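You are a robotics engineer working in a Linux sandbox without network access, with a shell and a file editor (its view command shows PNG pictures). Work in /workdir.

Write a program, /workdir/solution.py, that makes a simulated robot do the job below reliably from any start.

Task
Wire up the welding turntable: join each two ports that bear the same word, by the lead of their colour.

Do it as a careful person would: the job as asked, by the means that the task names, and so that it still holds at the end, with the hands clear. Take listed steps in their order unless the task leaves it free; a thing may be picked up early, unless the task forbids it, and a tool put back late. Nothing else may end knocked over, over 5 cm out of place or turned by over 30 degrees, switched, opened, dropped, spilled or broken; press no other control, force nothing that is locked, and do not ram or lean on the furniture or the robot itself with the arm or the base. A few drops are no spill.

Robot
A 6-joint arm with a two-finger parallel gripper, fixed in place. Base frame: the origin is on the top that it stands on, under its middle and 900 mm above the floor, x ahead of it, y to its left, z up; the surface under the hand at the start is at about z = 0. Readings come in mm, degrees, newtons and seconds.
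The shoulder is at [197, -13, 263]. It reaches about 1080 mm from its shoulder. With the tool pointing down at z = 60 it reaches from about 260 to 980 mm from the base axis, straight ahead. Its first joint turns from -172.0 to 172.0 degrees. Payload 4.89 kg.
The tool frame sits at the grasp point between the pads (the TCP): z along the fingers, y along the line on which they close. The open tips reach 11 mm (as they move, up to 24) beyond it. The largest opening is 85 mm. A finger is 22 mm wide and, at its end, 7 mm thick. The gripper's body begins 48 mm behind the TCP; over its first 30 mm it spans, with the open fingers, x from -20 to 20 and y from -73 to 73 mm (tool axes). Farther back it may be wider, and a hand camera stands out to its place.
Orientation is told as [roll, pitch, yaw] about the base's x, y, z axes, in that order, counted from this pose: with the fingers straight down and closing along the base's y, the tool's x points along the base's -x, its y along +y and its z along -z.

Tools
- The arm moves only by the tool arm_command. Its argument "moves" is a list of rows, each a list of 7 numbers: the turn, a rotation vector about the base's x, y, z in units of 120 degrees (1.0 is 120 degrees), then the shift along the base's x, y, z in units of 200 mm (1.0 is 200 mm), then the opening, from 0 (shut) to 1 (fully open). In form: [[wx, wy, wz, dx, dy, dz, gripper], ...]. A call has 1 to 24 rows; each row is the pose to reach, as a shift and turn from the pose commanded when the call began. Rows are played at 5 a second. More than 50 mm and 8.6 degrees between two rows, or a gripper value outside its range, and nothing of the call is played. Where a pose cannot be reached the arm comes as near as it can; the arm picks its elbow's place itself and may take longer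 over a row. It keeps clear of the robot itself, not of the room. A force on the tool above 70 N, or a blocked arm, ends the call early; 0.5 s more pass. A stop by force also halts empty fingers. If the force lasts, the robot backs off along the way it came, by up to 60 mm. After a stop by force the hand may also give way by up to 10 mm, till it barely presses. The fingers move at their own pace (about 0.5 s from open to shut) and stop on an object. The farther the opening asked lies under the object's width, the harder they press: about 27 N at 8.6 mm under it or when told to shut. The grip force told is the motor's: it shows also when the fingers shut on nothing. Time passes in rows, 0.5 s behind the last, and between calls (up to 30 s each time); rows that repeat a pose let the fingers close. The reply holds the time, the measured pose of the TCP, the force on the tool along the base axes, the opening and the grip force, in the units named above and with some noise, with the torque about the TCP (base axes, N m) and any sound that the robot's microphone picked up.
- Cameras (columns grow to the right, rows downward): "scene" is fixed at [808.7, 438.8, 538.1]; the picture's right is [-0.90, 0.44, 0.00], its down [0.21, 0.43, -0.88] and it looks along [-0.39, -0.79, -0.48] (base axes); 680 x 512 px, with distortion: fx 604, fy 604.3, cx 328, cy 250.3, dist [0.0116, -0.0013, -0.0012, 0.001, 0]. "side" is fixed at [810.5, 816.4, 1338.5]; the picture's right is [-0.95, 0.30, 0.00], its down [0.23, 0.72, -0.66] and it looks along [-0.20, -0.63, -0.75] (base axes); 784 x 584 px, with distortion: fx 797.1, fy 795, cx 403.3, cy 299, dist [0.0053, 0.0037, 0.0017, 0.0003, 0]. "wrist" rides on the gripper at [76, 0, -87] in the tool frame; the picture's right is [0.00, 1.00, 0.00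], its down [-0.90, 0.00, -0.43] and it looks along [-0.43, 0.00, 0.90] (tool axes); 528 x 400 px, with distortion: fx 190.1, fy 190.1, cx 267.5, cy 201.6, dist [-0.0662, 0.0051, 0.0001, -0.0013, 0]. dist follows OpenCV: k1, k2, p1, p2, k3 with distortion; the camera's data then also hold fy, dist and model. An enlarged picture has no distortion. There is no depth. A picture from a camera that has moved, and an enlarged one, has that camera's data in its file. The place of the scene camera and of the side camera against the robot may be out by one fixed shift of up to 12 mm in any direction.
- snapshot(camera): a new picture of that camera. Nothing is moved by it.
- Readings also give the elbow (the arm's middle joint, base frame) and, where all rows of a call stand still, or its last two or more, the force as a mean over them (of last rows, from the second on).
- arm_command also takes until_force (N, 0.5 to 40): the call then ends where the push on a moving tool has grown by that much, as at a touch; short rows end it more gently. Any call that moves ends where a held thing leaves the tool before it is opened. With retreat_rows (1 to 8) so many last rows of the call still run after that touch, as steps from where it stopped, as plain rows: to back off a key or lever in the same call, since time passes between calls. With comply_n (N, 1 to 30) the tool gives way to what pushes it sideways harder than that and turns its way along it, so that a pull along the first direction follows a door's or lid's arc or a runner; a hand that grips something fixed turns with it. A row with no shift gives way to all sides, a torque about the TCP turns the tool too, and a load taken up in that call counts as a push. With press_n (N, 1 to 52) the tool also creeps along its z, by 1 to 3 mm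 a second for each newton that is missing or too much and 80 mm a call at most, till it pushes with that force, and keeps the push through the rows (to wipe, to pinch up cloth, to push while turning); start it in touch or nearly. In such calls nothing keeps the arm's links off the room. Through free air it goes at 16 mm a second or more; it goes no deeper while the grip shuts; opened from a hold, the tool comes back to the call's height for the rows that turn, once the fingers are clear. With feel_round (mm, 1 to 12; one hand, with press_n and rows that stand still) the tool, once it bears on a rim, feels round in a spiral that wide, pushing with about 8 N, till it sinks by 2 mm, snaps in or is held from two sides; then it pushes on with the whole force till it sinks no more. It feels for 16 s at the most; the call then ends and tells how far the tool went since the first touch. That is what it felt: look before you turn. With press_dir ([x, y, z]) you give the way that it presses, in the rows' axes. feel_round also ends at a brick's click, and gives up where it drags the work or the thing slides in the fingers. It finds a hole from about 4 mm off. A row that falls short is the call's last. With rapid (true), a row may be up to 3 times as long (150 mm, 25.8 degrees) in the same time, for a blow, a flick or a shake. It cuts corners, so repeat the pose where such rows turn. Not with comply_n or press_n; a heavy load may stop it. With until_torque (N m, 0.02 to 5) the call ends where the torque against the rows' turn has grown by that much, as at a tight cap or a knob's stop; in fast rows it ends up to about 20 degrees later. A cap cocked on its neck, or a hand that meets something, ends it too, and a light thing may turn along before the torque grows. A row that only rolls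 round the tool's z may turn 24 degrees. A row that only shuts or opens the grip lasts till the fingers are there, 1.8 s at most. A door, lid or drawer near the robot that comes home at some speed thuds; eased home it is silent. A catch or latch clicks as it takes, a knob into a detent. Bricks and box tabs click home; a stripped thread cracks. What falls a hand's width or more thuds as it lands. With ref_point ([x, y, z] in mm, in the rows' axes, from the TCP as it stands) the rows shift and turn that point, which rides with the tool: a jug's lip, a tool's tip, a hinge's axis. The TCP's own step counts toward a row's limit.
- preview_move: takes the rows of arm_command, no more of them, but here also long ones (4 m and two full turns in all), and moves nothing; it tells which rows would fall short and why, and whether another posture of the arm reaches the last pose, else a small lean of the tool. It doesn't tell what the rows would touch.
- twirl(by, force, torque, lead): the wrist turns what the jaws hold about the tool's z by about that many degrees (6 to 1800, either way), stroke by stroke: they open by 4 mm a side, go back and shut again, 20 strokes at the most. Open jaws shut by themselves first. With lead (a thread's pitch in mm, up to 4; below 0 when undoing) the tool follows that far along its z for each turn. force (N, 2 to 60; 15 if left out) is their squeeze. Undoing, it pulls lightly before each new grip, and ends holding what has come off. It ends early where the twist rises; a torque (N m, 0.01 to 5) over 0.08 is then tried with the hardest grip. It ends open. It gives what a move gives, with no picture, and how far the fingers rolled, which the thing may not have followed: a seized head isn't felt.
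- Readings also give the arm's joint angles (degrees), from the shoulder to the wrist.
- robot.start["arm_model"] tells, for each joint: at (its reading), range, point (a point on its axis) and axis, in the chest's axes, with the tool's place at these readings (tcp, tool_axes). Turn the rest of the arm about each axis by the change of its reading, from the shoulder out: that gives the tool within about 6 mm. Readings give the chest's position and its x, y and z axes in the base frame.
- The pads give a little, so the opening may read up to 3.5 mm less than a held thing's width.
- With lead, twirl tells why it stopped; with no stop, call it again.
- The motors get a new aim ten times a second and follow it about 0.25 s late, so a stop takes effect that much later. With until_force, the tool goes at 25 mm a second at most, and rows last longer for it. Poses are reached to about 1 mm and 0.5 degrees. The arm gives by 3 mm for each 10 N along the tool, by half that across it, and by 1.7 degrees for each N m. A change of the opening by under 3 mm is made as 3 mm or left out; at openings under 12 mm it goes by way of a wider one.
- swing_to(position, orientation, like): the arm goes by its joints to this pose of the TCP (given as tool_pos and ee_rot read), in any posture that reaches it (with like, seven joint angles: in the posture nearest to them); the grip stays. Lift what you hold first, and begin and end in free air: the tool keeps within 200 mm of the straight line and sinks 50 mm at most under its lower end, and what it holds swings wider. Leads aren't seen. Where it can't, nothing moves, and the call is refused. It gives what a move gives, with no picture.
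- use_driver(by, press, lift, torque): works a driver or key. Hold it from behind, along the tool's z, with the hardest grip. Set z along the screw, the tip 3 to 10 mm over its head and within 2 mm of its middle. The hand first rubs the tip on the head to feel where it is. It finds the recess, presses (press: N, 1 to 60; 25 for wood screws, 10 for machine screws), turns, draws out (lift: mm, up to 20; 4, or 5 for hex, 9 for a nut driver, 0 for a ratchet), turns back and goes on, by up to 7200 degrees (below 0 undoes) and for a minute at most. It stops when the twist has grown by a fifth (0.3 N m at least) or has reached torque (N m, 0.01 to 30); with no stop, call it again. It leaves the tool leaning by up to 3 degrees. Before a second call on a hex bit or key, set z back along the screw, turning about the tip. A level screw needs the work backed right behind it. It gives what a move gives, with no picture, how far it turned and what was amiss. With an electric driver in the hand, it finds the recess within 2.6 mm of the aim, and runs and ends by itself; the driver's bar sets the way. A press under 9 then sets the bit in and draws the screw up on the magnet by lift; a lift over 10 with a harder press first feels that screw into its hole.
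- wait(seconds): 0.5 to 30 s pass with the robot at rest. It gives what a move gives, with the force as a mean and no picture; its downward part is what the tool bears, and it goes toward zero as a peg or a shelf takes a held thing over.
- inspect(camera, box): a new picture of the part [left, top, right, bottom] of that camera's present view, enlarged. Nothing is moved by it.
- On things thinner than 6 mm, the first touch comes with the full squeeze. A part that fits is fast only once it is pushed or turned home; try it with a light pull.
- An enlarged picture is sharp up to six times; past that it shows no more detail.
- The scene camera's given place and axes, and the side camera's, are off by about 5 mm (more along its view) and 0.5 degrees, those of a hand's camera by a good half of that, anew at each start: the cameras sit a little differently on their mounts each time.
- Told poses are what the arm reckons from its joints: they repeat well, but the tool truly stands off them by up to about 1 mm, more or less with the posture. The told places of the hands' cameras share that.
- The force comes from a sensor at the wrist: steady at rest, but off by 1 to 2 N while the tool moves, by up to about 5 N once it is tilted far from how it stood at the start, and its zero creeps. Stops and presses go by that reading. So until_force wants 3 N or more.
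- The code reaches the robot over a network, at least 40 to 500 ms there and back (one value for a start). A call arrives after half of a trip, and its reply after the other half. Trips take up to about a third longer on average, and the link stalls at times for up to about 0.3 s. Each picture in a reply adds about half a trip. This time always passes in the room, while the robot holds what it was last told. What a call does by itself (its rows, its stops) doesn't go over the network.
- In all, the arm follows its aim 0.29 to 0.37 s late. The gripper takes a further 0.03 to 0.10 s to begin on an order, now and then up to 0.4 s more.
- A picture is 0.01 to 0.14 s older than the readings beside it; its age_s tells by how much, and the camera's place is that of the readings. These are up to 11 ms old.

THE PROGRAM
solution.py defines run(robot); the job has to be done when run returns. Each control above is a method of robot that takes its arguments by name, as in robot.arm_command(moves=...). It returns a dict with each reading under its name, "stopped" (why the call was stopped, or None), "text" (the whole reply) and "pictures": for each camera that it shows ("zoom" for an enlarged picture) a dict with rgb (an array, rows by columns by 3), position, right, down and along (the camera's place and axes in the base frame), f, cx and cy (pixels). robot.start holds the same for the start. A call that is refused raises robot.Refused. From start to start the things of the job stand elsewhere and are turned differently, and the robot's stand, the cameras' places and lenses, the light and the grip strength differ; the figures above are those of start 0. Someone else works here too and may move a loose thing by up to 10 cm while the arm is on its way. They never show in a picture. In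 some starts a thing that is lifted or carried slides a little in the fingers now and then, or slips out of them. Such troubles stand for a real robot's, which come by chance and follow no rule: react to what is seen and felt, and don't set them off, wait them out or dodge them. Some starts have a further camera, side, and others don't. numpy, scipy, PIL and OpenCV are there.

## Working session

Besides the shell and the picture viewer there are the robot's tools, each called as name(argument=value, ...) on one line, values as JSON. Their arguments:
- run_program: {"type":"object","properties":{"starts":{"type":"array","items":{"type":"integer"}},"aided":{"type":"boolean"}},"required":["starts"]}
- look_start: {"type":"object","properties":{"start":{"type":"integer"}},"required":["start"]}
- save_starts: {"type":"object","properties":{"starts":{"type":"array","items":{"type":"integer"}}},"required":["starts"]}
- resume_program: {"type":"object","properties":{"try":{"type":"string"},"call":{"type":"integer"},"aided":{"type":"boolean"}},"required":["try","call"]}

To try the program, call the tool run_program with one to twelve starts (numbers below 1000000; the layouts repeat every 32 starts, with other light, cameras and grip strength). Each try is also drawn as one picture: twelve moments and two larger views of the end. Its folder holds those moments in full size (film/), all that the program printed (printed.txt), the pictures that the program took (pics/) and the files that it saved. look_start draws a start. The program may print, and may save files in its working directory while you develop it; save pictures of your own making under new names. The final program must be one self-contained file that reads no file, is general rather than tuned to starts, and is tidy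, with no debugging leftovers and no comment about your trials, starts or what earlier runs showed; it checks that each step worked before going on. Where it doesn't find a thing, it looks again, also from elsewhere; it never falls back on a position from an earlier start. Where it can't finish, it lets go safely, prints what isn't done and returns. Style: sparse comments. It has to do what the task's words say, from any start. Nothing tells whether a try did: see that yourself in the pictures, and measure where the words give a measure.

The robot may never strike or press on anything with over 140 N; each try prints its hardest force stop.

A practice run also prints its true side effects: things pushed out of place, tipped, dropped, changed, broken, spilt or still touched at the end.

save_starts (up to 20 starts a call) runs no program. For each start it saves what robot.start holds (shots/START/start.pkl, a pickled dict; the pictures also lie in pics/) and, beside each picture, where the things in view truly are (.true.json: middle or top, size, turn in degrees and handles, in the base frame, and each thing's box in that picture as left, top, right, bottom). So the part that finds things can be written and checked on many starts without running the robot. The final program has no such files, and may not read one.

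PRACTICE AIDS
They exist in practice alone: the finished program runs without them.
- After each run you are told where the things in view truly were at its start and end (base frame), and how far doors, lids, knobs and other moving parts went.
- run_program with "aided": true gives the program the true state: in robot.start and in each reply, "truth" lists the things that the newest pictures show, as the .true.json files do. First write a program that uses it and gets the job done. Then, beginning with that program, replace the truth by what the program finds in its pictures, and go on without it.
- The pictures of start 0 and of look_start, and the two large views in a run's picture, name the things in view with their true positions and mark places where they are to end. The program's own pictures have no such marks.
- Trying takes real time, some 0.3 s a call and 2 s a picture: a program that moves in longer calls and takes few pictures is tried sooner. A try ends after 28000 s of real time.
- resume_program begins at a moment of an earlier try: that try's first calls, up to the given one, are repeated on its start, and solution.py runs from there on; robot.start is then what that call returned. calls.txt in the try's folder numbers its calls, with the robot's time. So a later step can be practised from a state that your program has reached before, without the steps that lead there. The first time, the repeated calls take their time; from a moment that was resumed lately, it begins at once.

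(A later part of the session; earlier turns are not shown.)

View /workdir/pics/m.jpg

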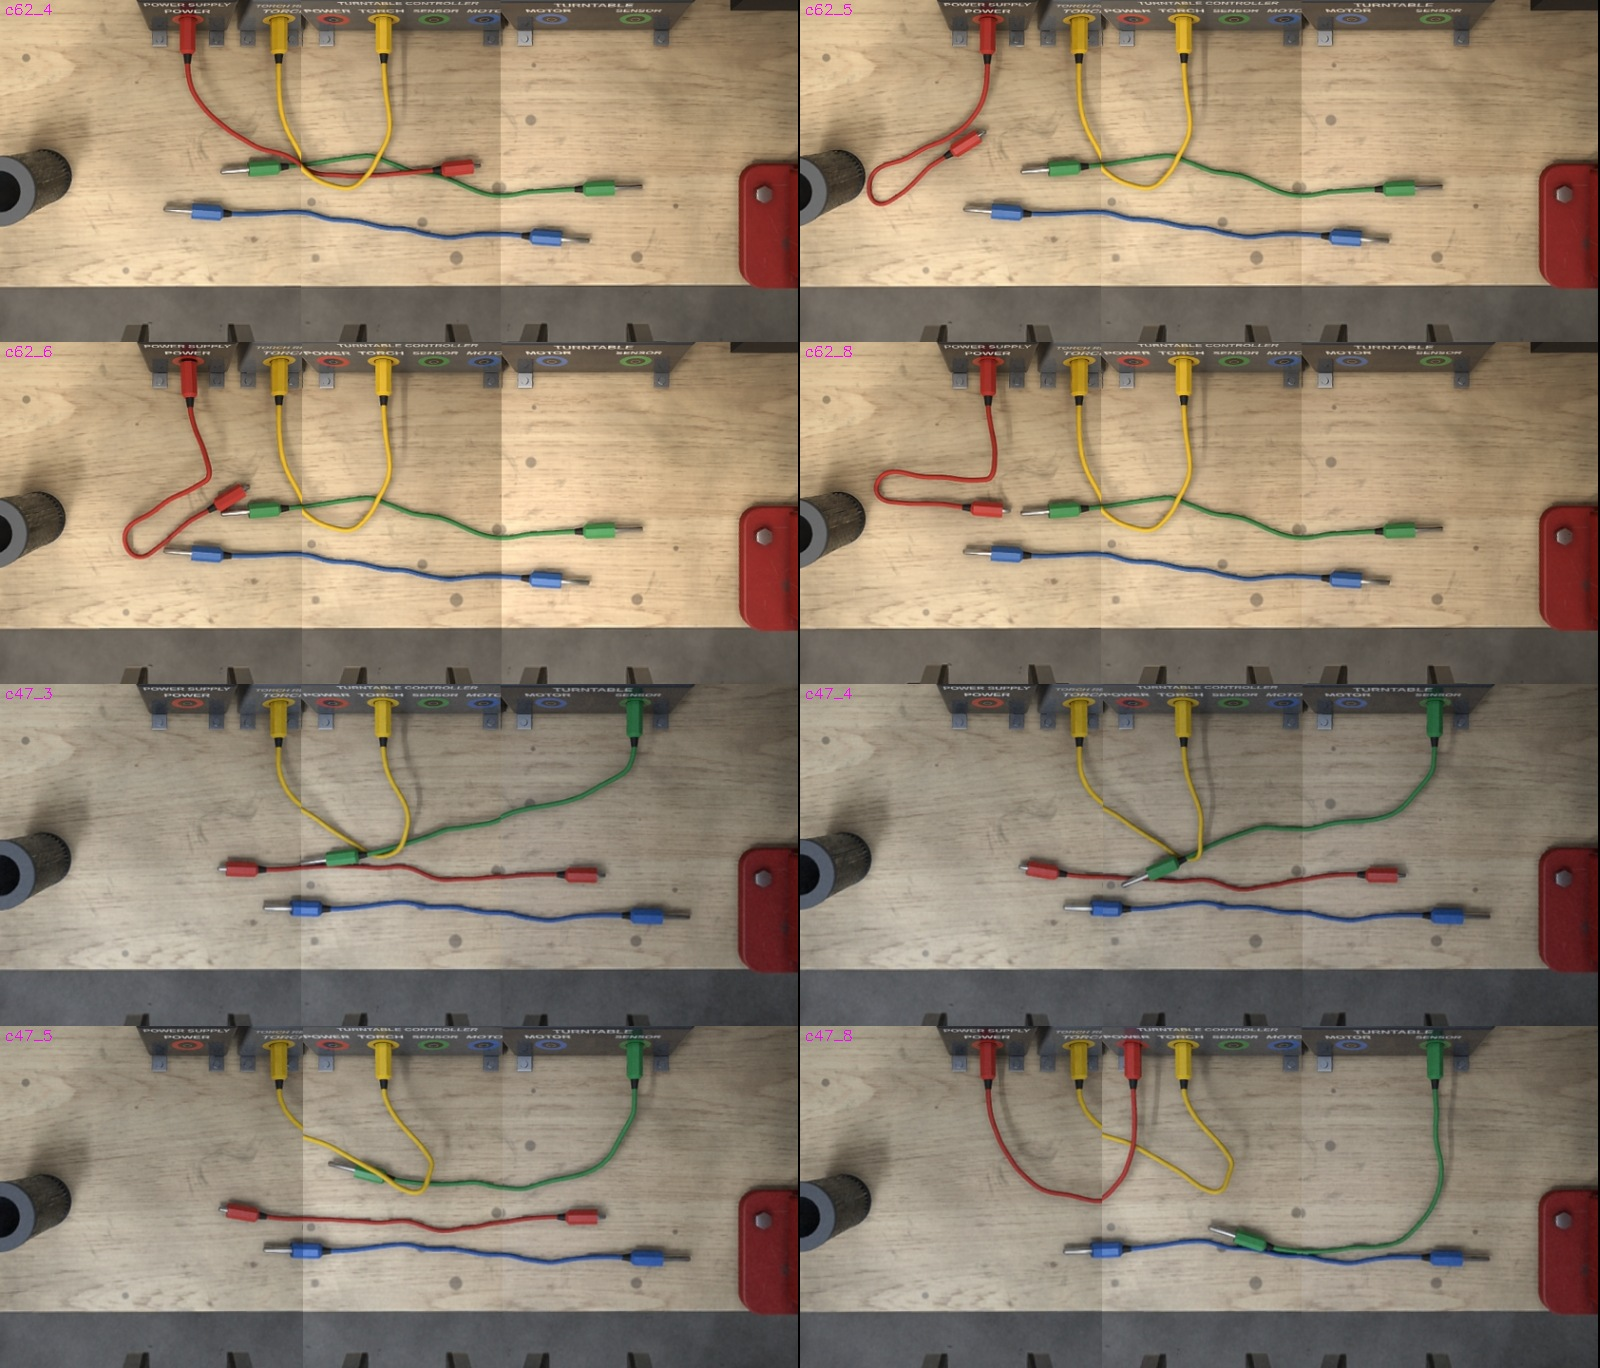

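```bash
cd /workdir; ls; wc -l src/*.py; cat src/a_vision.py
```

```text
base.py
base2.py
build.py
exp
mont.py
pics
runs
safe_v1.py
sb.sh
shots
solution.py
src
src_v2
src_v3
start0
tr.sh
  374 src/a_vision.py
  220 src/b_survey.py
  130 src/c_arm.py
  104 src/d_bench.py
  129 src/e_grasp.py
   41 src/e_order.py
  289 src/f_handling.py
  149 src/g_job.py
   17 src/z_debug.py
 1453 total
"""Wires up the welding turntable: each lead joins the two ports of its colour.

Work is done in the bench frame (mm): x out of the port panel, y along it, z up.
A plug's frame sits on the front face of its body, with x along the pin.
"""
from dataclasses import dataclass
from functools import cache
from itertools import product

import cv2
import numpy as np
from numpy.linalg import inv, norm
from scipy.optimize import least_squares
from scipy.spatial.transform import Rotation
from scipy.stats import siegelslopes

COLOURS = ("red", "yellow", "green", "blue")
WOOD = np.array([203.0, 182.0, 148.0])
PIN = {"red": 9.5, "yellow": 29.5, "green": 29.5, "blue": 29.5}
FLAT = 7.4
BODY = 30.1
NECK = 33.15
TAIL = 42.5
CORD = 310.0
PORT_HEIGHT = 40.0
RING = 15.25
X, Y, Z = np.eye(3)


# Geometry

def turn(axis, degrees):
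    return Rotation.from_euler(axis, degrees, degrees=True).as_matrix()


def pose(position=(0, 0, 0), axes=np.eye(3)):
    matrix = np.eye(4)
    matrix[:3, :3], matrix[:3, 3] = axes, position
    return matrix


def nudge(six):
    return pose(six[:3], Rotation.from_rotvec(six[3:], degrees=True).as_matrix())


def shifted(matrix, offset):
    return pose(offset) @ matrix


def apply(matrix, points):
    return np.asarray(points, float) @ matrix[:3, :3].T + matrix[:3, 3]


def mean_pose(poses):
    mean = np.mean(poses, 0)
    return pose(mean[:3, 3], Rotation.from_matrix(mean[:3, :3]).as_matrix())


def heading(matrix):
    return np.degrees(np.arctan2(matrix[1, 0], matrix[0, 0]))


def wrap(degrees):
    return (degrees + 180) % 360 - 180


def unit(vectors):
    return vectors / (norm(vectors, axis=-1, keepdims=True) + 1e-9)


def lattice(*axes):
    return np.array(list(product(*axes)), float)


def disc(radius):
    size = 2 * int(round(radius)) + 1
    return cv2.getStructuringElement(cv2.MORPH_ELLIPSE, (size, size))


# Pictures

class View:
    """A picture with its camera's place and lens."""

    def __init__(self, picture, frame=np.eye(4), mount=np.eye(4), wood=None):
        self.rgb = np.asarray(picture["rgb"], np.float32)[..., :3]
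        axes = np.array([picture["right"], picture["down"], picture["along"]], float).T
        self.told = pose(picture["position"], Rotation.from_matrix(axes).as_matrix())
        self.focal = np.array([picture["f"], picture.get("fy", picture["f"])], float)
        self.centre = np.array([picture["cx"], picture["cy"]], float) - 0.5
        self.dist = np.array(picture.get("dist", np.zeros(5)), float)
        self.place(frame, mount)
        self.wood = self.bench_colour() if wood is None else wood

    def bench_colour(self):
        """The colour of the bright, warm part of what lies level with the robot's foot."""
        ground = lattice(range(-750, 751, 12), range(-750, 751, 12), [0])
        local = apply(inv(self.pose), ground)
        pixels = self.project(ground)
        keep = self.inside(pixels) & (local[:, 2] > 0.6 * norm(local, axis=1))
        rgb = self.sample(np.r_[pixels[keep], [self.centre]][None])[0]
        red, blue = chroma(rgb, WOOD)
        keep = (np.abs(red) < 0.25) & (np.abs(blue) < 0.4) & (rgb[:, 1] > 110) & (rgb[:, 0] < 252)
        if keep.sum() < 20:
            return WOOD
        low, high = np.percentile(blue[keep], (10, 40))
        return np.median(rgb[keep & (blue >= low) & (blue <= high)], 0)

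    def place(self, frame, mount):
        self.pose = inv(frame) @ self.told @ mount
        self.eye = self.pose[:3, 3]

    def project(self, points):
        local = (np.asarray(points, float) - self.eye) @ self.pose[:3, :3]
        depth = np.maximum(local[..., 2], 1.0)
        x, y = local[..., 0] / depth, local[..., 1] / depth
        k1, k2, p1, p2, k3 = self.dist
        r2 = np.minimum(x * x + y * y, 9.0)
        gain = 1 + r2 * (k1 + r2 * (k2 + r2 * k3))
        return self.centre + self.focal * np.stack([
            x * gain + 2 * p1 * x * y + p2 * (r2 + 2 * x * x),
            y * gain + p1 * (r2 + 2 * y * y) + 2 * p2 * x * y], -1)

    def on_plane(self, pixels, axis, level):
        seen = (np.asarray(pixels, float).reshape(-1, 1, 2) - self.centre) / self.focal
        flat = cv2.undistortPointsIter(seen, np.eye(3), self.dist, None, None, (3, 40, 1e-9))
        rays = np.c_[flat[:, 0], np.ones(len(flat))] @ self.pose[:3, :3].T
        return self.eye + rays * ((level - self.eye[axis]) / rays[:, axis])[:, None]

    def inside(self, pixels):
        return ((pixels >= 1) & (pixels <= np.array(self.rgb.shape[1::-1]) - 2)).all(-1)

    def sample(self, pixels):
        return cv2.remap(self.rgb, pixels.astype(np.float32), None, cv2.INTER_LINEAR,
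                         borderMode=cv2.BORDER_REPLICATE)


def chroma(rgb, wood):
    """Red and blue against green, both zero on the bench top."""
    level = np.log(rgb * (WOOD / wood) * (wood[1] / WOOD[1]) + 8) - np.log(WOOD + 8)
    return level[..., 0] - level[..., 1], level[..., 2] - level[..., 1]


def tint(rgb, wood, colour):
    """About 1 on the colour, about 0 or less on anything else."""
    red, blue = chroma(rgb, wood)
    if colour == "red":
        return red / 0.75
    if colour == "yellow":
        return (-blue - np.abs(red - 0.07)) / 0.82
    if colour == "green":
        return np.minimum(-red / 0.62, (-red - blue) / 0.82)
    return np.minimum((blue - red - 0.4) / 0.7, blue / 0.4)


def find_rings(view):
    """Coloured rings with a hole in the middle: colour, inner and outer outline."""
    found = []
    smooth = cv2.GaussianBlur(view.rgb, (0, 0), 0.6)
    for colour, level in product(COLOURS, (0.5, 0.4, 0.62, 0.3, 0.75)):
        mask = (tint(smooth, view.wood, colour) > level).astype(np.uint8)
        outlines, tree = cv2.findContours(mask, cv2.RETR_CCOMP, cv2.CHAIN_APPROX_NONE)
        for index, inner in enumerate(outlines):
            parent = tree[0, index, 3]
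            if parent < 0 or len(inner) < 12:
                continue
            outer = outlines[parent]
            hole, ring = cv2.fitEllipse(inner), cv2.fitEllipse(outer)
            area = cv2.contourArea(outer)
            if (norm(np.subtract(hole[0], ring[0])) < 1 + 0.05 * max(ring[1])
                    and 0.2 < cv2.contourArea(inner) / area < 0.75
                    and abs(np.pi / 4 * np.prod(ring[1]) / area - 1) < 0.08
                    and all(norm(f[2].mean(0) - ring[0]) > 5 for f in found)):
                found.append((colour, inner[:, 0].astype(float), outer[:, 0].astype(float)))
    return found


def circle_centre(points):
    fit = np.linalg.lstsq(np.c_[2 * points, np.ones(len(points))], (points ** 2).sum(1), rcond=None)
    return fit[0][:2]


def panel_frame(view):
    """A first bench frame, in the middle of the row of rings, or None."""
    spots = []
    for _, _, outer in find_rings(view):
        spot = view.on_plane(outer.mean(0), 2, PORT_HEIGHT)[0]
        radius = np.ptp(outer, axis=0).max() / 2 * ((spot - view.eye) @ view.pose[:3, 2])
        if 0.5 < radius / view.focal[0] / RING < 1.6:
            spots.append(spot)
    spots, row = np.array(spots), []
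    for a, b in product(spots, spots):
        if 100 < norm(a - b) < 600:
            near = norm(np.cross(spots - a, unit(b - a)), axis=1) < 12
            near &= norm(spots - (a + b) / 2, axis=1) < 450
            if near.sum() > len(row):
                row = spots[near]
    if len(row) < 5:
        return None
    along = np.linalg.svd(row - row.mean(0))[2][0]
    out = np.cross(along, Z)
    out *= np.sign(out @ (view.eye - row[0]))
    middle = (row[(row @ along).argmin()] + row[(row @ along).argmax()]) / 2
    return pose(middle * (1, 1, 0), np.array([out, np.cross(Z, out), Z]).T)


def fit_ports(views, frame):
    """Fits the ports and the hand camera's mounting to the rings in several views.

    Returns the bench frame, the mounting and, per colour, its ports from left to right.
    """
    rings = [(view, ring) for view in views for ring in find_rings(view)]
    mount, groups = np.eye(4), []
    for _ in range(2):
        for view in views:
            view.place(frame, mount)
        groups = []
        for view, (colour, *outlines) in rings:
            centre = np.mean([circle_centre(view.on_plane(o, 0, 0)[:, 1:]) for o in outlines], 0)
            pixel = view.project([0, *centre])
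            spot = view.on_plane(pixel, 2, PORT_HEIGHT)[0]
            if abs(spot[0]) > 60 or abs(spot[1]) > 450:
                continue
            group = next((g for g in groups if g[0] == colour and abs(g[1] - spot[1]) < 35), None)
            if group is None:
                group = (colour, spot[1], [])
                groups.append(group)
            group[2].append((view, pixel))
        groups = sorted((g for g in groups if len(g[2]) >= 2), key=lambda g: g[1])
        if any(sum(g[0] == colour for g in groups) != 2 for colour in COLOURS):
            return None

        def unpack(x):
            ports = np.c_[np.zeros(len(groups)), x[9:].reshape(-1, 2)]
            return frame @ nudge([x[6], 0, 0, 0, 0, x[7]]), nudge(x[:6]), ports

        def misses(x):
            new_frame, new_mount, ports = unpack(x)
            for view in views:
                view.place(new_frame, new_mount)
            pixels = [view.project(port) - pixel
                      for port, group in zip(ports, groups) for view, pixel in group[2]]
            return np.concatenate([*pixels, x[:3] / 12, x[3:6], 2 * (ports[:, 2] - x[8])])

        guess = np.r_[np.zeros(8), PORT_HEIGHT, np.ravel([(g[1], PORT_HEIGHT) for g in groups])]
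        fit = least_squares(misses, guess, loss="soft_l1", f_scale=0.4)
        frame, mount, ports = unpack(fit.x)
    if np.median(np.abs(fit.fun)) > 0.6:
        return None
    return frame, mount, {c: [p for p, g in zip(ports, groups) if g[0] == c] for c in COLOURS}


# The plug's pose from its edges

def plug_edges():
    """Points on the body's edges: place, direction, the two faces' normals, collar flag."""
    def spoke(degrees):
        return np.array([0, np.cos(np.radians(degrees)), np.sin(np.radians(degrees))])

    rows = []

    def edge(a, b, one, other):
        count = max(2, int(norm(b - a) / 1.3))
        for share in (np.arange(count) + 1) / (count + 1):
            rows.append((a + share * (b - a), unit(b - a), one, other, 0 * X))

    for angle in range(0, 360, 45):
        side, beside = spoke(angle), spoke(angle + 45)
        cone, next_cone = (unit((NECK - BODY) * s - 2.8 * X) for s in (side, beside))
        front, rim, neck = ([r * spoke(angle + k) - back * X for k in (-22.5, 22.5)]
                            for back, r in ((0, 8.04), (BODY, 8.04), (NECK, 5.02)))
        edge(*front, side, X)
        edge(*rim, side, cone)
        edge(*neck, cone, -X)
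        edge(front[1], rim[1], side, beside)
        edge(rim[1], neck[1], cone, next_cone)
    for angle in range(0, 360, 15):
        rows.append((4.25 * spoke(angle) - NECK * X, spoke(angle + 90), spoke(angle), -X, X))
    points, along, one, other, collar = np.array(rows).transpose(1, 0, 2)
    return points, along, one, other, collar[:, 0] > 0


PLUG_EDGES = plug_edges()


def visible_edges(view, colour, plug, with_creases, tool):
    """The edge points in sight: place, direction, and flags for outline, collar and front."""
    points, along, one, other, collar = PLUG_EDGES
    sight = unit(apply(inv(plug), view.eye) - points)
    facing = np.stack([(sight * one).sum(1), (sight * other).sum(1)])
    outline = (facing.max(0) > 0.1) & (facing.min(0) <= 0) & ~collar
    outline |= collar & (facing[0] > 0.3) & (facing[1] > 0.2)
    crease = (facing.min(0) > 0.03) & ~collar & with_creases
    front = (other[:, 0] > 0.99) & (facing[1] > 0.03)
    path = points[:, None] + np.arange(2, 30)[:, None] * sight[:, None]
    ahead, aside = path[..., 0], norm(path[..., 1:], axis=-1)
    hidden = ((ahead < -NECK) & (aside < 4.6) & ~collar[:, None]).any(1)
    hidden |= ((ahead > 0) & (ahead < PIN[colour]) & (aside < 3.8)).any(1)
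    if tool is not None:
        local = apply(inv(tool) @ plug, points)
        hidden |= (np.abs(local[:, 1]) > 6.6) & (np.abs(local[:, 0]) < 12.5) & (local[:, 2] < 27)
    keep = (outline | crease) & ~hidden
    return [part[keep] for part in (points, along, outline, collar, front)]


def edge_matches(view, colour, plug, edges, reach):
    """Looks across the model's edges for those of the picture."""
    points, along, outline, collar, front = edges
    pixels = view.project(apply(plug, points))
    normals = unit(view.project(apply(plug, points + along)) - pixels)[:, ::-1] * (1, -1)
    outward = np.where(collar[:, None], view.project(apply(plug, -NECK * X)) - pixels,
                       pixels - view.project(apply(plug, -BODY / 2 * X)))
    normals *= np.where((normals * outward).sum(1) < 0, -1, 1)[:, None]
    scale = view.focal[0] / (apply(plug, -BODY / 2 * X) - view.eye).dot(view.pose[:3, 2])
    span, band = max(3, int(reach * scale)), max(3, int(0.6 * scale))
    steps = np.arange(-span - band - 1, span + band + 2)
    smooth = sum(view.sample(pixels[:, None] + steps[:, None] * normals[:, None]
                             + k * (normals[:, None, ::-1] * (1, -1))) for k in (-2, -1, 0, 1, 2)) / 5
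    own = np.clip(tint(smooth, view.wood, colour), 0, 0.8) / 0.8
    middle = np.arange(band + 1, len(steps) - band - 1)
    before = np.mean([own[:, middle - k] for k in range(2, band + 2)], 0)
    after = np.mean([own[:, middle + k] for k in range(2, band + 2)], 0)
    slope = norm(smooth[:, middle + 1] - smooth[:, middle - 1], axis=-1)
    gate = np.where(outline[:, None], np.clip(before - after, 0, 1) ** 2, np.minimum(before, after))
    # The front face mirrors the bench and may show little colour.
    gate[front] = np.maximum(gate, np.where(outline[:, None], 0.4 * (reach < 2), before))[front]
    strength = np.sqrt(slope) * gate * (1 - 0.3 * (steps[middle] / span) ** 2)
    best = np.clip(strength.argmax(1), 1, len(middle) - 2)
    rows = np.arange(len(best))
    low, peak, high = (slope[rows, best + k] for k in (-1, 0, 1))
    fine = np.clip((high - low) / (2 * np.maximum(2 * peak - low - high, 1e-3)), -1, 1)
    weights = np.clip(strength[rows, best] / 2.5 - np.where(outline, 0.15, 0.8), 0, 1)
    targets = pixels + (steps[middle][best] + fine)[:, None] * normals
    return normals / scale, targets, weights * view.inside(pixels)


def fit_plug(view, colour, guess, slack, reach, tool=None):
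    """Returns the plug's pose and the share of its outline that the view bears out.

    slack holds the expected errors of the guess along and about its own axes.
    """
    change, prior = np.zeros(6), 1 / np.square(slack)

    def gaps(x):
        return ((view.project(apply(guess @ nudge(x), points)) - targets) * normals).sum(1)

    for reach in (r for r in (4, 2.5, 1.5, 1.0, 0.6, 0.4) if r <= reach):
        plug = guess @ nudge(change)
        edges = visible_edges(view, colour, plug, reach < 2, tool)
        points, _, outline, _, _ = edges
        if len(points) < 12:
            return guess, 0.0
        normals, targets, weights = edge_matches(view, colour, plug, edges, reach)
        for _ in range(4):
            now = gaps(change)
            slopes = np.array([(gaps(change + step) - now) / 0.01 for step in 0.01 * np.eye(6)]).T
            trust = weights / (1 + (now / (0.25 * reach)) ** 2) / (0.1 + 0.3 * reach) ** 2
            change -= np.linalg.solve(slopes.T @ (trust[:, None] * slopes) + np.diag(prior),
                                      slopes.T @ (trust * now) + prior * change)
        if (np.abs(change) > 6 * np.array(slack)).any():
            return guess, 0.0
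    support = np.exp(-(gaps(change) / 0.2) ** 2) * (weights > 0.15)
    return guess @ nudge(change), np.average(support, weights=np.where(outline, 1, 0.3))


def best_fit(view, colour, guesses, slack, enough, tool=None):
    """Tries guesses, each with its reach, till one is borne out well enough."""
    fits = []
    for (guess, reach), roll in product(guesses, (0, 15, -15)):
        fits.append(fit_plug(view, colour, guess @ nudge([0, 0, 0, roll, 0, 0]), slack, reach, tool))
        if fits[-1][1] > enough:
            break
    trace("   fits", np.round([f[1] for f in fits], 2))  # DEBUG
    return max(fits, key=lambda fit: fit[1])
```

```bash
cd /workdir; cat src/b_survey.py src/c_arm.py
```

```text
# What lies on the bench

MAP_CORNER = np.array([-120, -520])
MAP_SIZE = (520, 1000)
GRID = np.dstack([*(np.indices(MAP_SIZE) + MAP_CORNER[:, None, None]), np.full(MAP_SIZE, FLAT)])
BOX_HEIGHT = 114.0
CLUTTER_HEIGHT = 120.0


def plug_pattern():
    """Points of a plug seen from above, with the weights of its colour and of black there."""
    body = range(-2, -31, -4)
    parts = ((body, (-5.5, 0, 5.5), 1.0, 0), (body, (-11, 11), -0.7, 0),
             ((3, 6), (-5.5, 5.5), -0.3, 0), ((-36, -39), (-7, 7), -0.2, 0),
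             ((-37, -39.5), (0,), -0.1, 0.25), ((-46, -49, -52), (0,), 0.25, 0),
             ((15, 20, 25), (0,), -0.15, 0))
    rows = [(x, y, 0, own / len(xs) / len(ys), black / len(xs) / len(ys))
            for xs, ys, own, black in parts for x in xs for y in ys]
    return np.array(rows)[:, :3], np.array(rows)[:, 3:]


PLUG_PATTERN = plug_pattern()


def shades(rgb, wood, colour):
    """How much of the colour, and how much black, there is."""
    own = np.clip(tint(rgb, wood, colour) / 0.7, 0, 1)
    black = np.clip(1.6 - 4 * rgb.max(-1) / wood.max(), 0, 1)
    return np.stack([own, black], -1).astype(np.float32)


def cells(points):
    index = np.clip(np.round(points[..., :2] - MAP_CORNER), 0, np.subtract(MAP_SIZE, 1))
    return index[..., 0].astype(int), index[..., 1].astype(int)


def spot_plugs(chart, allowed):
    """Scores and poses of what looks like a plug in a map of shades."""
    core = cv2.GaussianBlur(chart[..., 0], (0, 0), 4.5) * allowed
    points, weights = PLUG_PATTERN
    angles = np.arange(-180, 180, 4)
    spun = np.array([(points + BODY / 2 * X) @ turn("z", angle).T for angle in angles])
    found = []
    while core.max() > 0.55 and len(found) < 6:
        peak = np.unravel_index(core.argmax(), MAP_SIZE)
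        middles = GRID[peak] + lattice(range(-8, 9), range(-8, 9), [0])
        scores = (chart[cells(middles[:, None, None] + spun)] * weights).sum((2, 3))
        place, angle = np.unravel_index(scores.argmax(), scores.shape)
        axes = turn("z", angles[angle])
        found.append((scores.max(), pose(middles[place] + axes @ X * BODY / 2, axes)))
        cv2.circle(core, (int(peak[1]), int(peak[0])), 22, 0, -1)
    return found


def middle_of(plug):
    return apply(plug, -BODY / 2 * X)


def at_port(port, gap=0.0, droop=0.0):
    return pose(port, turn("z", 180) @ turn("y", -droop)) @ pose(-gap * X)


def drooping(colour, port, gap):
    """A plug that is left less than half way in sags."""
    return at_port(port, gap, np.interp(gap / PIN[colour], (0.45, 0.65, 1), (0, 10, 20)))


class Survey:
    """The plugs in and out of their ports, and the heights of what the hand must not meet."""

    def __init__(self, views, ports):
        self.views, self.ports, self.wood = views, ports, views[0].wood
        pixels = [view.project(GRID) for view in views]
        self.charts = [(view, view.sample(p), view.inside(p)) for view, p in zip(views, pixels)]
        self.gaps = {(colour, end): self.gap(colour, port)
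                     for colour in COLOURS for end, port in enumerate(ports[colour])}
        self.edge, self.fixed = self.fixed_things()
        self.loose = {colour: self.loose_plugs(colour) for colour in COLOURS}
        self.leads = {colour: self.lead(colour) for colour in COLOURS}
        self.loops = self.loop_map()

    def nearest_view(self, point):
        return min(self.views, key=lambda view: abs(view.eye[1] - point[1]))

    def free_ends(self, colour):
        return [end for end in (0, 1) if self.gaps[colour, end] is None]

    def gap(self, colour, port):
        """How far a plug in this port stands off the panel, or None where there is none."""
        points, weights = (part[PLUG_PATTERN[0][:, 0] < -8] for part in PLUG_PATTERN)
        line = np.arange(-TAIL - 4.2, -NECK + 4.6, 0.5)
        collar = np.where((line > -TAIL) & (line < -NECK), 1, -1) / len(line)
        points = np.r_[points, np.outer(line, X)] + Z
        weights = np.r_[weights, np.outer(collar, (0, 1))]
        gaps = np.arange(-2, PIN[colour], 0.25)
        places = np.array([apply(drooping(colour, port, gap), points) for gap in gaps])
        views = [view for view in self.views if view.inside(view.project(places)).all()]
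        seen = [shades(view.sample(view.project(places)), self.wood, colour)
                for view in views or [self.nearest_view(port)]]
        scores = (np.mean(seen, 0) * weights).sum((1, 2))
        trace("   gap", colour, port[1].round(), scores.max().round(2), gaps[scores.argmax()], 0) if scores.max() > 0.4 else None  # DEBUG
        return gaps[scores.argmax()] if scores.max() > 0.8 else None

    def fixed_things(self):
        x, y = GRID[..., 0], GRID[..., 1]
        strange = np.ones(MAP_SIZE, bool)
        for view, rgb, inside in self.charts:
            rgb = cv2.blur(rgb, (3, 3))
            odd = (np.hypot(*chroma(rgb, self.wood)) > 0.27) | (rgb[..., 1] < 0.3 * self.wood[1])
            strange &= odd | ~inside
            if view is self.nearest_view(Z):
                light = np.median(rgb[:, np.abs(y[0]) < 200, 0], 1)
                edge = x[np.argmax((light - np.roll(light, -5)) * (np.abs(x[:, 0] - 250) < 90)), 0] + 5
        clutter = strange & (x > 0) & (x < edge - 3)
        clutter = cv2.morphologyEx(clutter.astype(np.uint8), cv2.MORPH_OPEN, disc(15))
        heights = CLUTTER_HEIGHT * cv2.dilate(clutter, disc(5))
        heights[x[:, 0] > edge - 20] = heights[x[:, 0] == edge - 20]
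        row = [port[1] for pair in self.ports.values() for port in pair]
        along = (y > min(row) - 44) & (y < max(row) + 44)
        heights[along & (x < 19)] = 6
        heights[(along | (y > 0)) & (x < 2.5)] = BOX_HEIGHT
        for (colour, end), gap in self.gaps.items():
            if gap is not None:
                aside = np.abs(y - self.ports[colour][end][1])
                heights[(aside < 10) & (x >= 2.5) & (x < gap + TAIL + 10)] = PORT_HEIGHT + 10
        return edge, heights

    def loose_plugs(self, colour):
        """From left to right."""
        plugged = [at_port(self.ports[colour][end], self.gaps[colour, end])
                   for end in (0, 1) if self.gaps[colour, end] is not None]
        found = []
        allowed = (GRID[..., 0] > 4) & (self.fixed < CLUTTER_HEIGHT)
        for view, rgb, inside in self.charts:
            taken = [view.on_plane(view.project(middle_of(p)), 2, FLAT)[0] for p in plugged]
            for score, plug in spot_plugs(shades(rgb, self.wood, colour), allowed & inside):
                middle = middle_of(plug)
                aside = abs(view.eye[1] - middle[1]) - abs(self.nearest_view(middle).eye[1] - middle[1])
                if score > 0.8 and aside < 50 and all(norm(middle - t) > 18 for t in taken):
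                    found.append((score - aside / 300, plug))
        plugs = []
        for score, plug in sorted(found, key=lambda f: -f[0]):
            if all(norm(middle_of(plug) - middle_of(other)) > 25 for other in plugs):
                plugs.append(plug)
                trace("   loose", colour, round(score, 2), middle_of(plug)[:2].round(), round(heading(plug)))  # DEBUG
        return sorted(plugs[:2 - len(plugged)], key=lambda plug: plug[1, 3])

    def heights(self, but=None):
        """With the loose plugs, other than the given one."""
        heights = self.fixed.copy()
        for colour, plugs in self.loose.items():
            shape = np.r_[lattice(np.arange(-NECK, 0, 0.7), np.arange(-8, 8, 0.7), [0]),
                          lattice(np.arange(0, PIN[colour], 0.7), np.arange(-4, 4, 0.7), [0])]
            for plug in plugs:
                if plug is not but:
                    index = cells(apply(plug, shape))
                    heights[index] = np.maximum(heights[index], 2 * FLAT)
        return heights

    def crowding(self, points, own):
        """For each point, whether the views agree that another lead runs there."""
        shown = np.zeros((len(self.views), len(COLOURS), *points.shape[:-1]), bool)
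        unseen = []
        for view, colours in zip(self.views, shown):
            pixels = view.project(points)
            rgb, inside = view.sample(pixels), view.inside(pixels)
            colours[:] = [(tint(rgb, view.wood, colour) > 0.35) & inside for colour in COLOURS]
            unseen.append(~inside | colours[COLOURS.index(own)])
        others = np.delete(shown, COLOURS.index(own), 1)
        return ((others | np.array(unseen)[:, None]).all(0) & others.any(0)).any(0)

    def known_ends(self, colour):
        plugged = [port for end, port in enumerate(self.ports[colour])
                   if self.gaps[colour, end] is not None]
        return [port + TAIL * X for port in plugged] + [apply(p, -TAIL * X) for p in self.loose[colour]]

    def lead(self, colour):
        """The points of the map that show this colour and hang together with one of its plugs."""
        nearest = np.argmin([np.abs(view.eye[1] - GRID[..., 1]) for view in self.views], 0)
        own = np.choose(nearest, [(tint(rgb, self.wood, colour) > 0.5) & inside
                                  for _, rgb, inside in self.charts])
        own &= self.fixed < BOX_HEIGHT
        labels = cv2.connectedComponents(cv2.dilate(own.astype(np.uint8), disc(12)))[1]
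        return GRID[own & np.isin(labels, [labels[cells(end)] for end in self.known_ends(colour)])]

    def loop_map(self):
        """For each cell, how far it lies from what the loops of finished leads enclose."""
        clear = np.ones(MAP_SIZE, np.uint8)
        for colour in COLOURS:
            if not self.free_ends(colour):
                rows, columns = cells(np.r_[self.leads[colour], self.ports[colour]])
                cv2.fillConvexPoly(clear, cv2.convexHull(np.c_[columns, rows].astype(np.int32)), 0)
        return cv2.distanceTransform(clear, cv2.DIST_L2, 5)

    def in_loop(self, points, margin=0):
        return self.loops[cells(points)] <= margin

    def cord_poses(self, colour):
        """Places and directions along a lead, where it runs straight and uncovered."""
        points = self.leads[colour]
        points = points[(self.fixed[cells(points)] < PORT_HEIGHT) & (points[:, 0] < self.edge - 10)]
        poses = []
        for point in points[::5]:
            near = points[norm(points - point, axis=1) < 14]
            middle = near.mean(0)
            if 90 < len(near) < 240 and all(norm(middle - p[:3, 3]) > 12 for p in poses):
                _, spread, (along, *_) = np.linalg.svd(near - middle, full_matrices=False)
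                if spread[0] > 3 * spread[1]:
                    poses.append(pose(middle, np.array([along, np.cross(Z, along), Z]).T))
        return poses

    def cord_end(self, colour):
        """Where a plug that is not seen would be if its cord ran straight on, or None."""
        known, poses = self.known_ends(colour), self.cord_poses(colour)
        if not poses:
            return None
        last = max(poses, key=lambda p: norm(p[:3, 3] - known[0]))
        way = last[:3, 3] - known[0]
        axes = last[:3, :3] @ turn("z", 180 * (way @ last[:3, 0] < 0))
        return pose(last[:3, 3], axes) @ pose((np.clip(CORD - norm(way), 0, 110) + TAIL) * X)
# The arm

DOWN = np.diag([1.0, -1.0, -1.0])
TIP = 24.0
TRAVEL_HEIGHT = 175.0


def hand(azimuth, lean=0.0, roll=0.0):
    """Tool axes with the camera on the side of azimuth and the top leaning that way."""
    return turn("z", azimuth) @ turn("y", lean) @ turn("x", roll) @ DOWN


def azimuth_and_tilt(tool):
    quaternion = Rotation.from_matrix(tool[:3, :3] @ DOWN).as_quat()
    azimuth = 2 * np.degrees(np.arctan2(quaternion[2], quaternion[3]))
    tilt = Rotation.from_matrix(turn("z", -azimuth) @ tool[:3, :3] @ DOWN)
    return azimuth, tilt.as_rotvec(degrees=True)


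def raised(tool, height):
    return shifted(tool, Z * max(0.0, height - tool[2, 3]))


class Arm:
    """Moves the tool through poses of the bench frame."""

    def __init__(self, robot):
        self.robot, self.reply, self.frame = robot, robot.start, np.eye(4)
        self.aim = self.tool
        self.opening = min(85.0, self.width)
        model = robot.start["arm_model"]
        points = np.array(model["point"], float) + robot.start["chest position"]
        axes = np.array(model["axis"], float)
        wrist = points[6] + axes[6] * (axes[6] @ (points[5] - points[6]))
        self.shoulder = points[0]
        self.hand_length = norm(np.add(model["tcp"], robot.start["chest position"]) - wrist)
        self.side_step = (wrist - points[0]) @ axes[1]
        self.wrist_link = norm(wrist - points[5])

    @property
    def tool(self):
        axes = turn("xyz", self.reply["ee_rot"]) @ np.diag([-1.0, 1.0, -1.0])
        return inv(self.frame) @ pose(self.reply["tool_pos"], axes)

    @property
    def force(self):
        return self.frame[:3, :3].T @ np.array(self.reply["ft_force"], float)

    @property
    def torque(self):
        return self.frame[:3, :3].T @ np.array(self.reply["torque"], float)

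    @property
    def width(self):
        return self.reply["gripper_width"]

    def set_frame(self, frame):
        self.aim = inv(frame) @ self.frame @ self.aim
        self.frame = frame

    def posture(self, tool):
        """The first and the last joint's angle, and how far the elbow has to span."""
        tool = self.frame @ tool
        wrist = tool[:3, 3] - self.hand_length * tool[:3, 2] - self.shoulder
        slew = np.arctan2(wrist[1], wrist[0]) - np.arcsin(min(1, self.side_step / norm(wrist[:2])))
        across = np.array([-np.sin(slew), np.cos(slew), 0])
        link = unit(np.cross(tool[:3, 2], across))
        roll = np.arctan2(link @ tool[:3, 1], -link @ tool[:3, 0])
        span = norm(wrist - self.side_step * across - self.wrist_link * link)
        return np.degrees(slew), np.degrees(roll), span

    def reaches(self, tool):
        _, roll, span = self.posture(tool)
        return abs(roll) < 168 and 150 < span < 800

    def swing(self, start, end):
        """The turn about the vertical that keeps the last joint within its range."""
        short = wrap(azimuth_and_tilt(end)[0] - azimuth_and_tilt(start)[0])
        slew, roll, _ = np.subtract(self.posture(end), self.posture(start))
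        return short + 360 * round((slew - roll - short) / 360)

    def route(self, start, end, pace):
        (azimuth, tilt), (_, last_tilt) = azimuth_and_tilt(start), azimuth_and_tilt(end)
        swing, shift = self.swing(start, end), end[:3, 3] - start[:3, 3]
        angle = abs(swing) + 1.6 * norm(last_tilt - tilt)
        count = int(np.ceil(max(1, norm(shift) / pace, angle / min(8, pace / 3 + 1))))
        return [pose(start[:3, 3] + share * shift, turn("z", azimuth + share * swing)
                     @ nudge([0, 0, 0, *(tilt + share * (last_tilt - tilt))])[:3, :3] @ DOWN)
                for share in np.arange(1, count + 1) / count]

    def row(self, target):
        axes = self.frame[:3, :3]
        spin = Rotation.from_matrix(target[:3, :3] @ self.aim[:3, :3].T).as_rotvec(degrees=True)
        return [*(axes @ spin / 120).tolist(),
                *(axes @ (target[:3, 3] - self.aim[:3, 3]) / 200).tolist(), self.opening / 85]

    def move(self, *targets, pace=45, rest=0, **options):
        """Returns whether the tool got through without a stop."""
        path = [self.aim]
        for target in targets:
            path += self.route(path[-1], target, pace)
        path = path[1:] + [path[-1]] * rest
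        for first in range(0, len(path), 20):
            batch = path[first:first + 20]
            self.reply = self.robot.arm_command(moves=[self.row(p) for p in batch], **options)
            self.aim = batch[-1]
            trace_move(self, options)  # DEBUG
            strayed = norm(self.tool[:3, 3] - self.aim[:3, 3]) > 5 + 0.4 * norm(self.force)
            if self.reply["stopped"] or "out of reach" in self.reply["text"] or strayed:
                self.aim = self.tool
                return False
        if rest and norm(self.force) < 2.5:
            self.aim = shifted(self.aim, 0.25 * (self.tool - self.aim)[:3, 3])
        return True

    def grip(self, opening):
        self.opening = float(opening)
        self.move(rest=3)

    def travel(self, target):
        """Goes up, across (if need be by the middle of the bench) and gently down."""
        over = raised(target, TRAVEL_HEIGHT)
        if self.aim[2, 3] < TRAVEL_HEIGHT - 1:
            self.move(raised(self.aim, TRAVEL_HEIGHT), pace=25)
        if not self.move(over, rest=1):
            hub = (200, 0, TRAVEL_HEIGHT)
            self.move(pose(hub, self.aim[:3, :3]), pose(hub, over[:3, :3]))
            if not self.move(over, rest=1):
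                return False
        return target[2, 3] >= TRAVEL_HEIGHT or self.move(target, rest=1, until_force=10)
```

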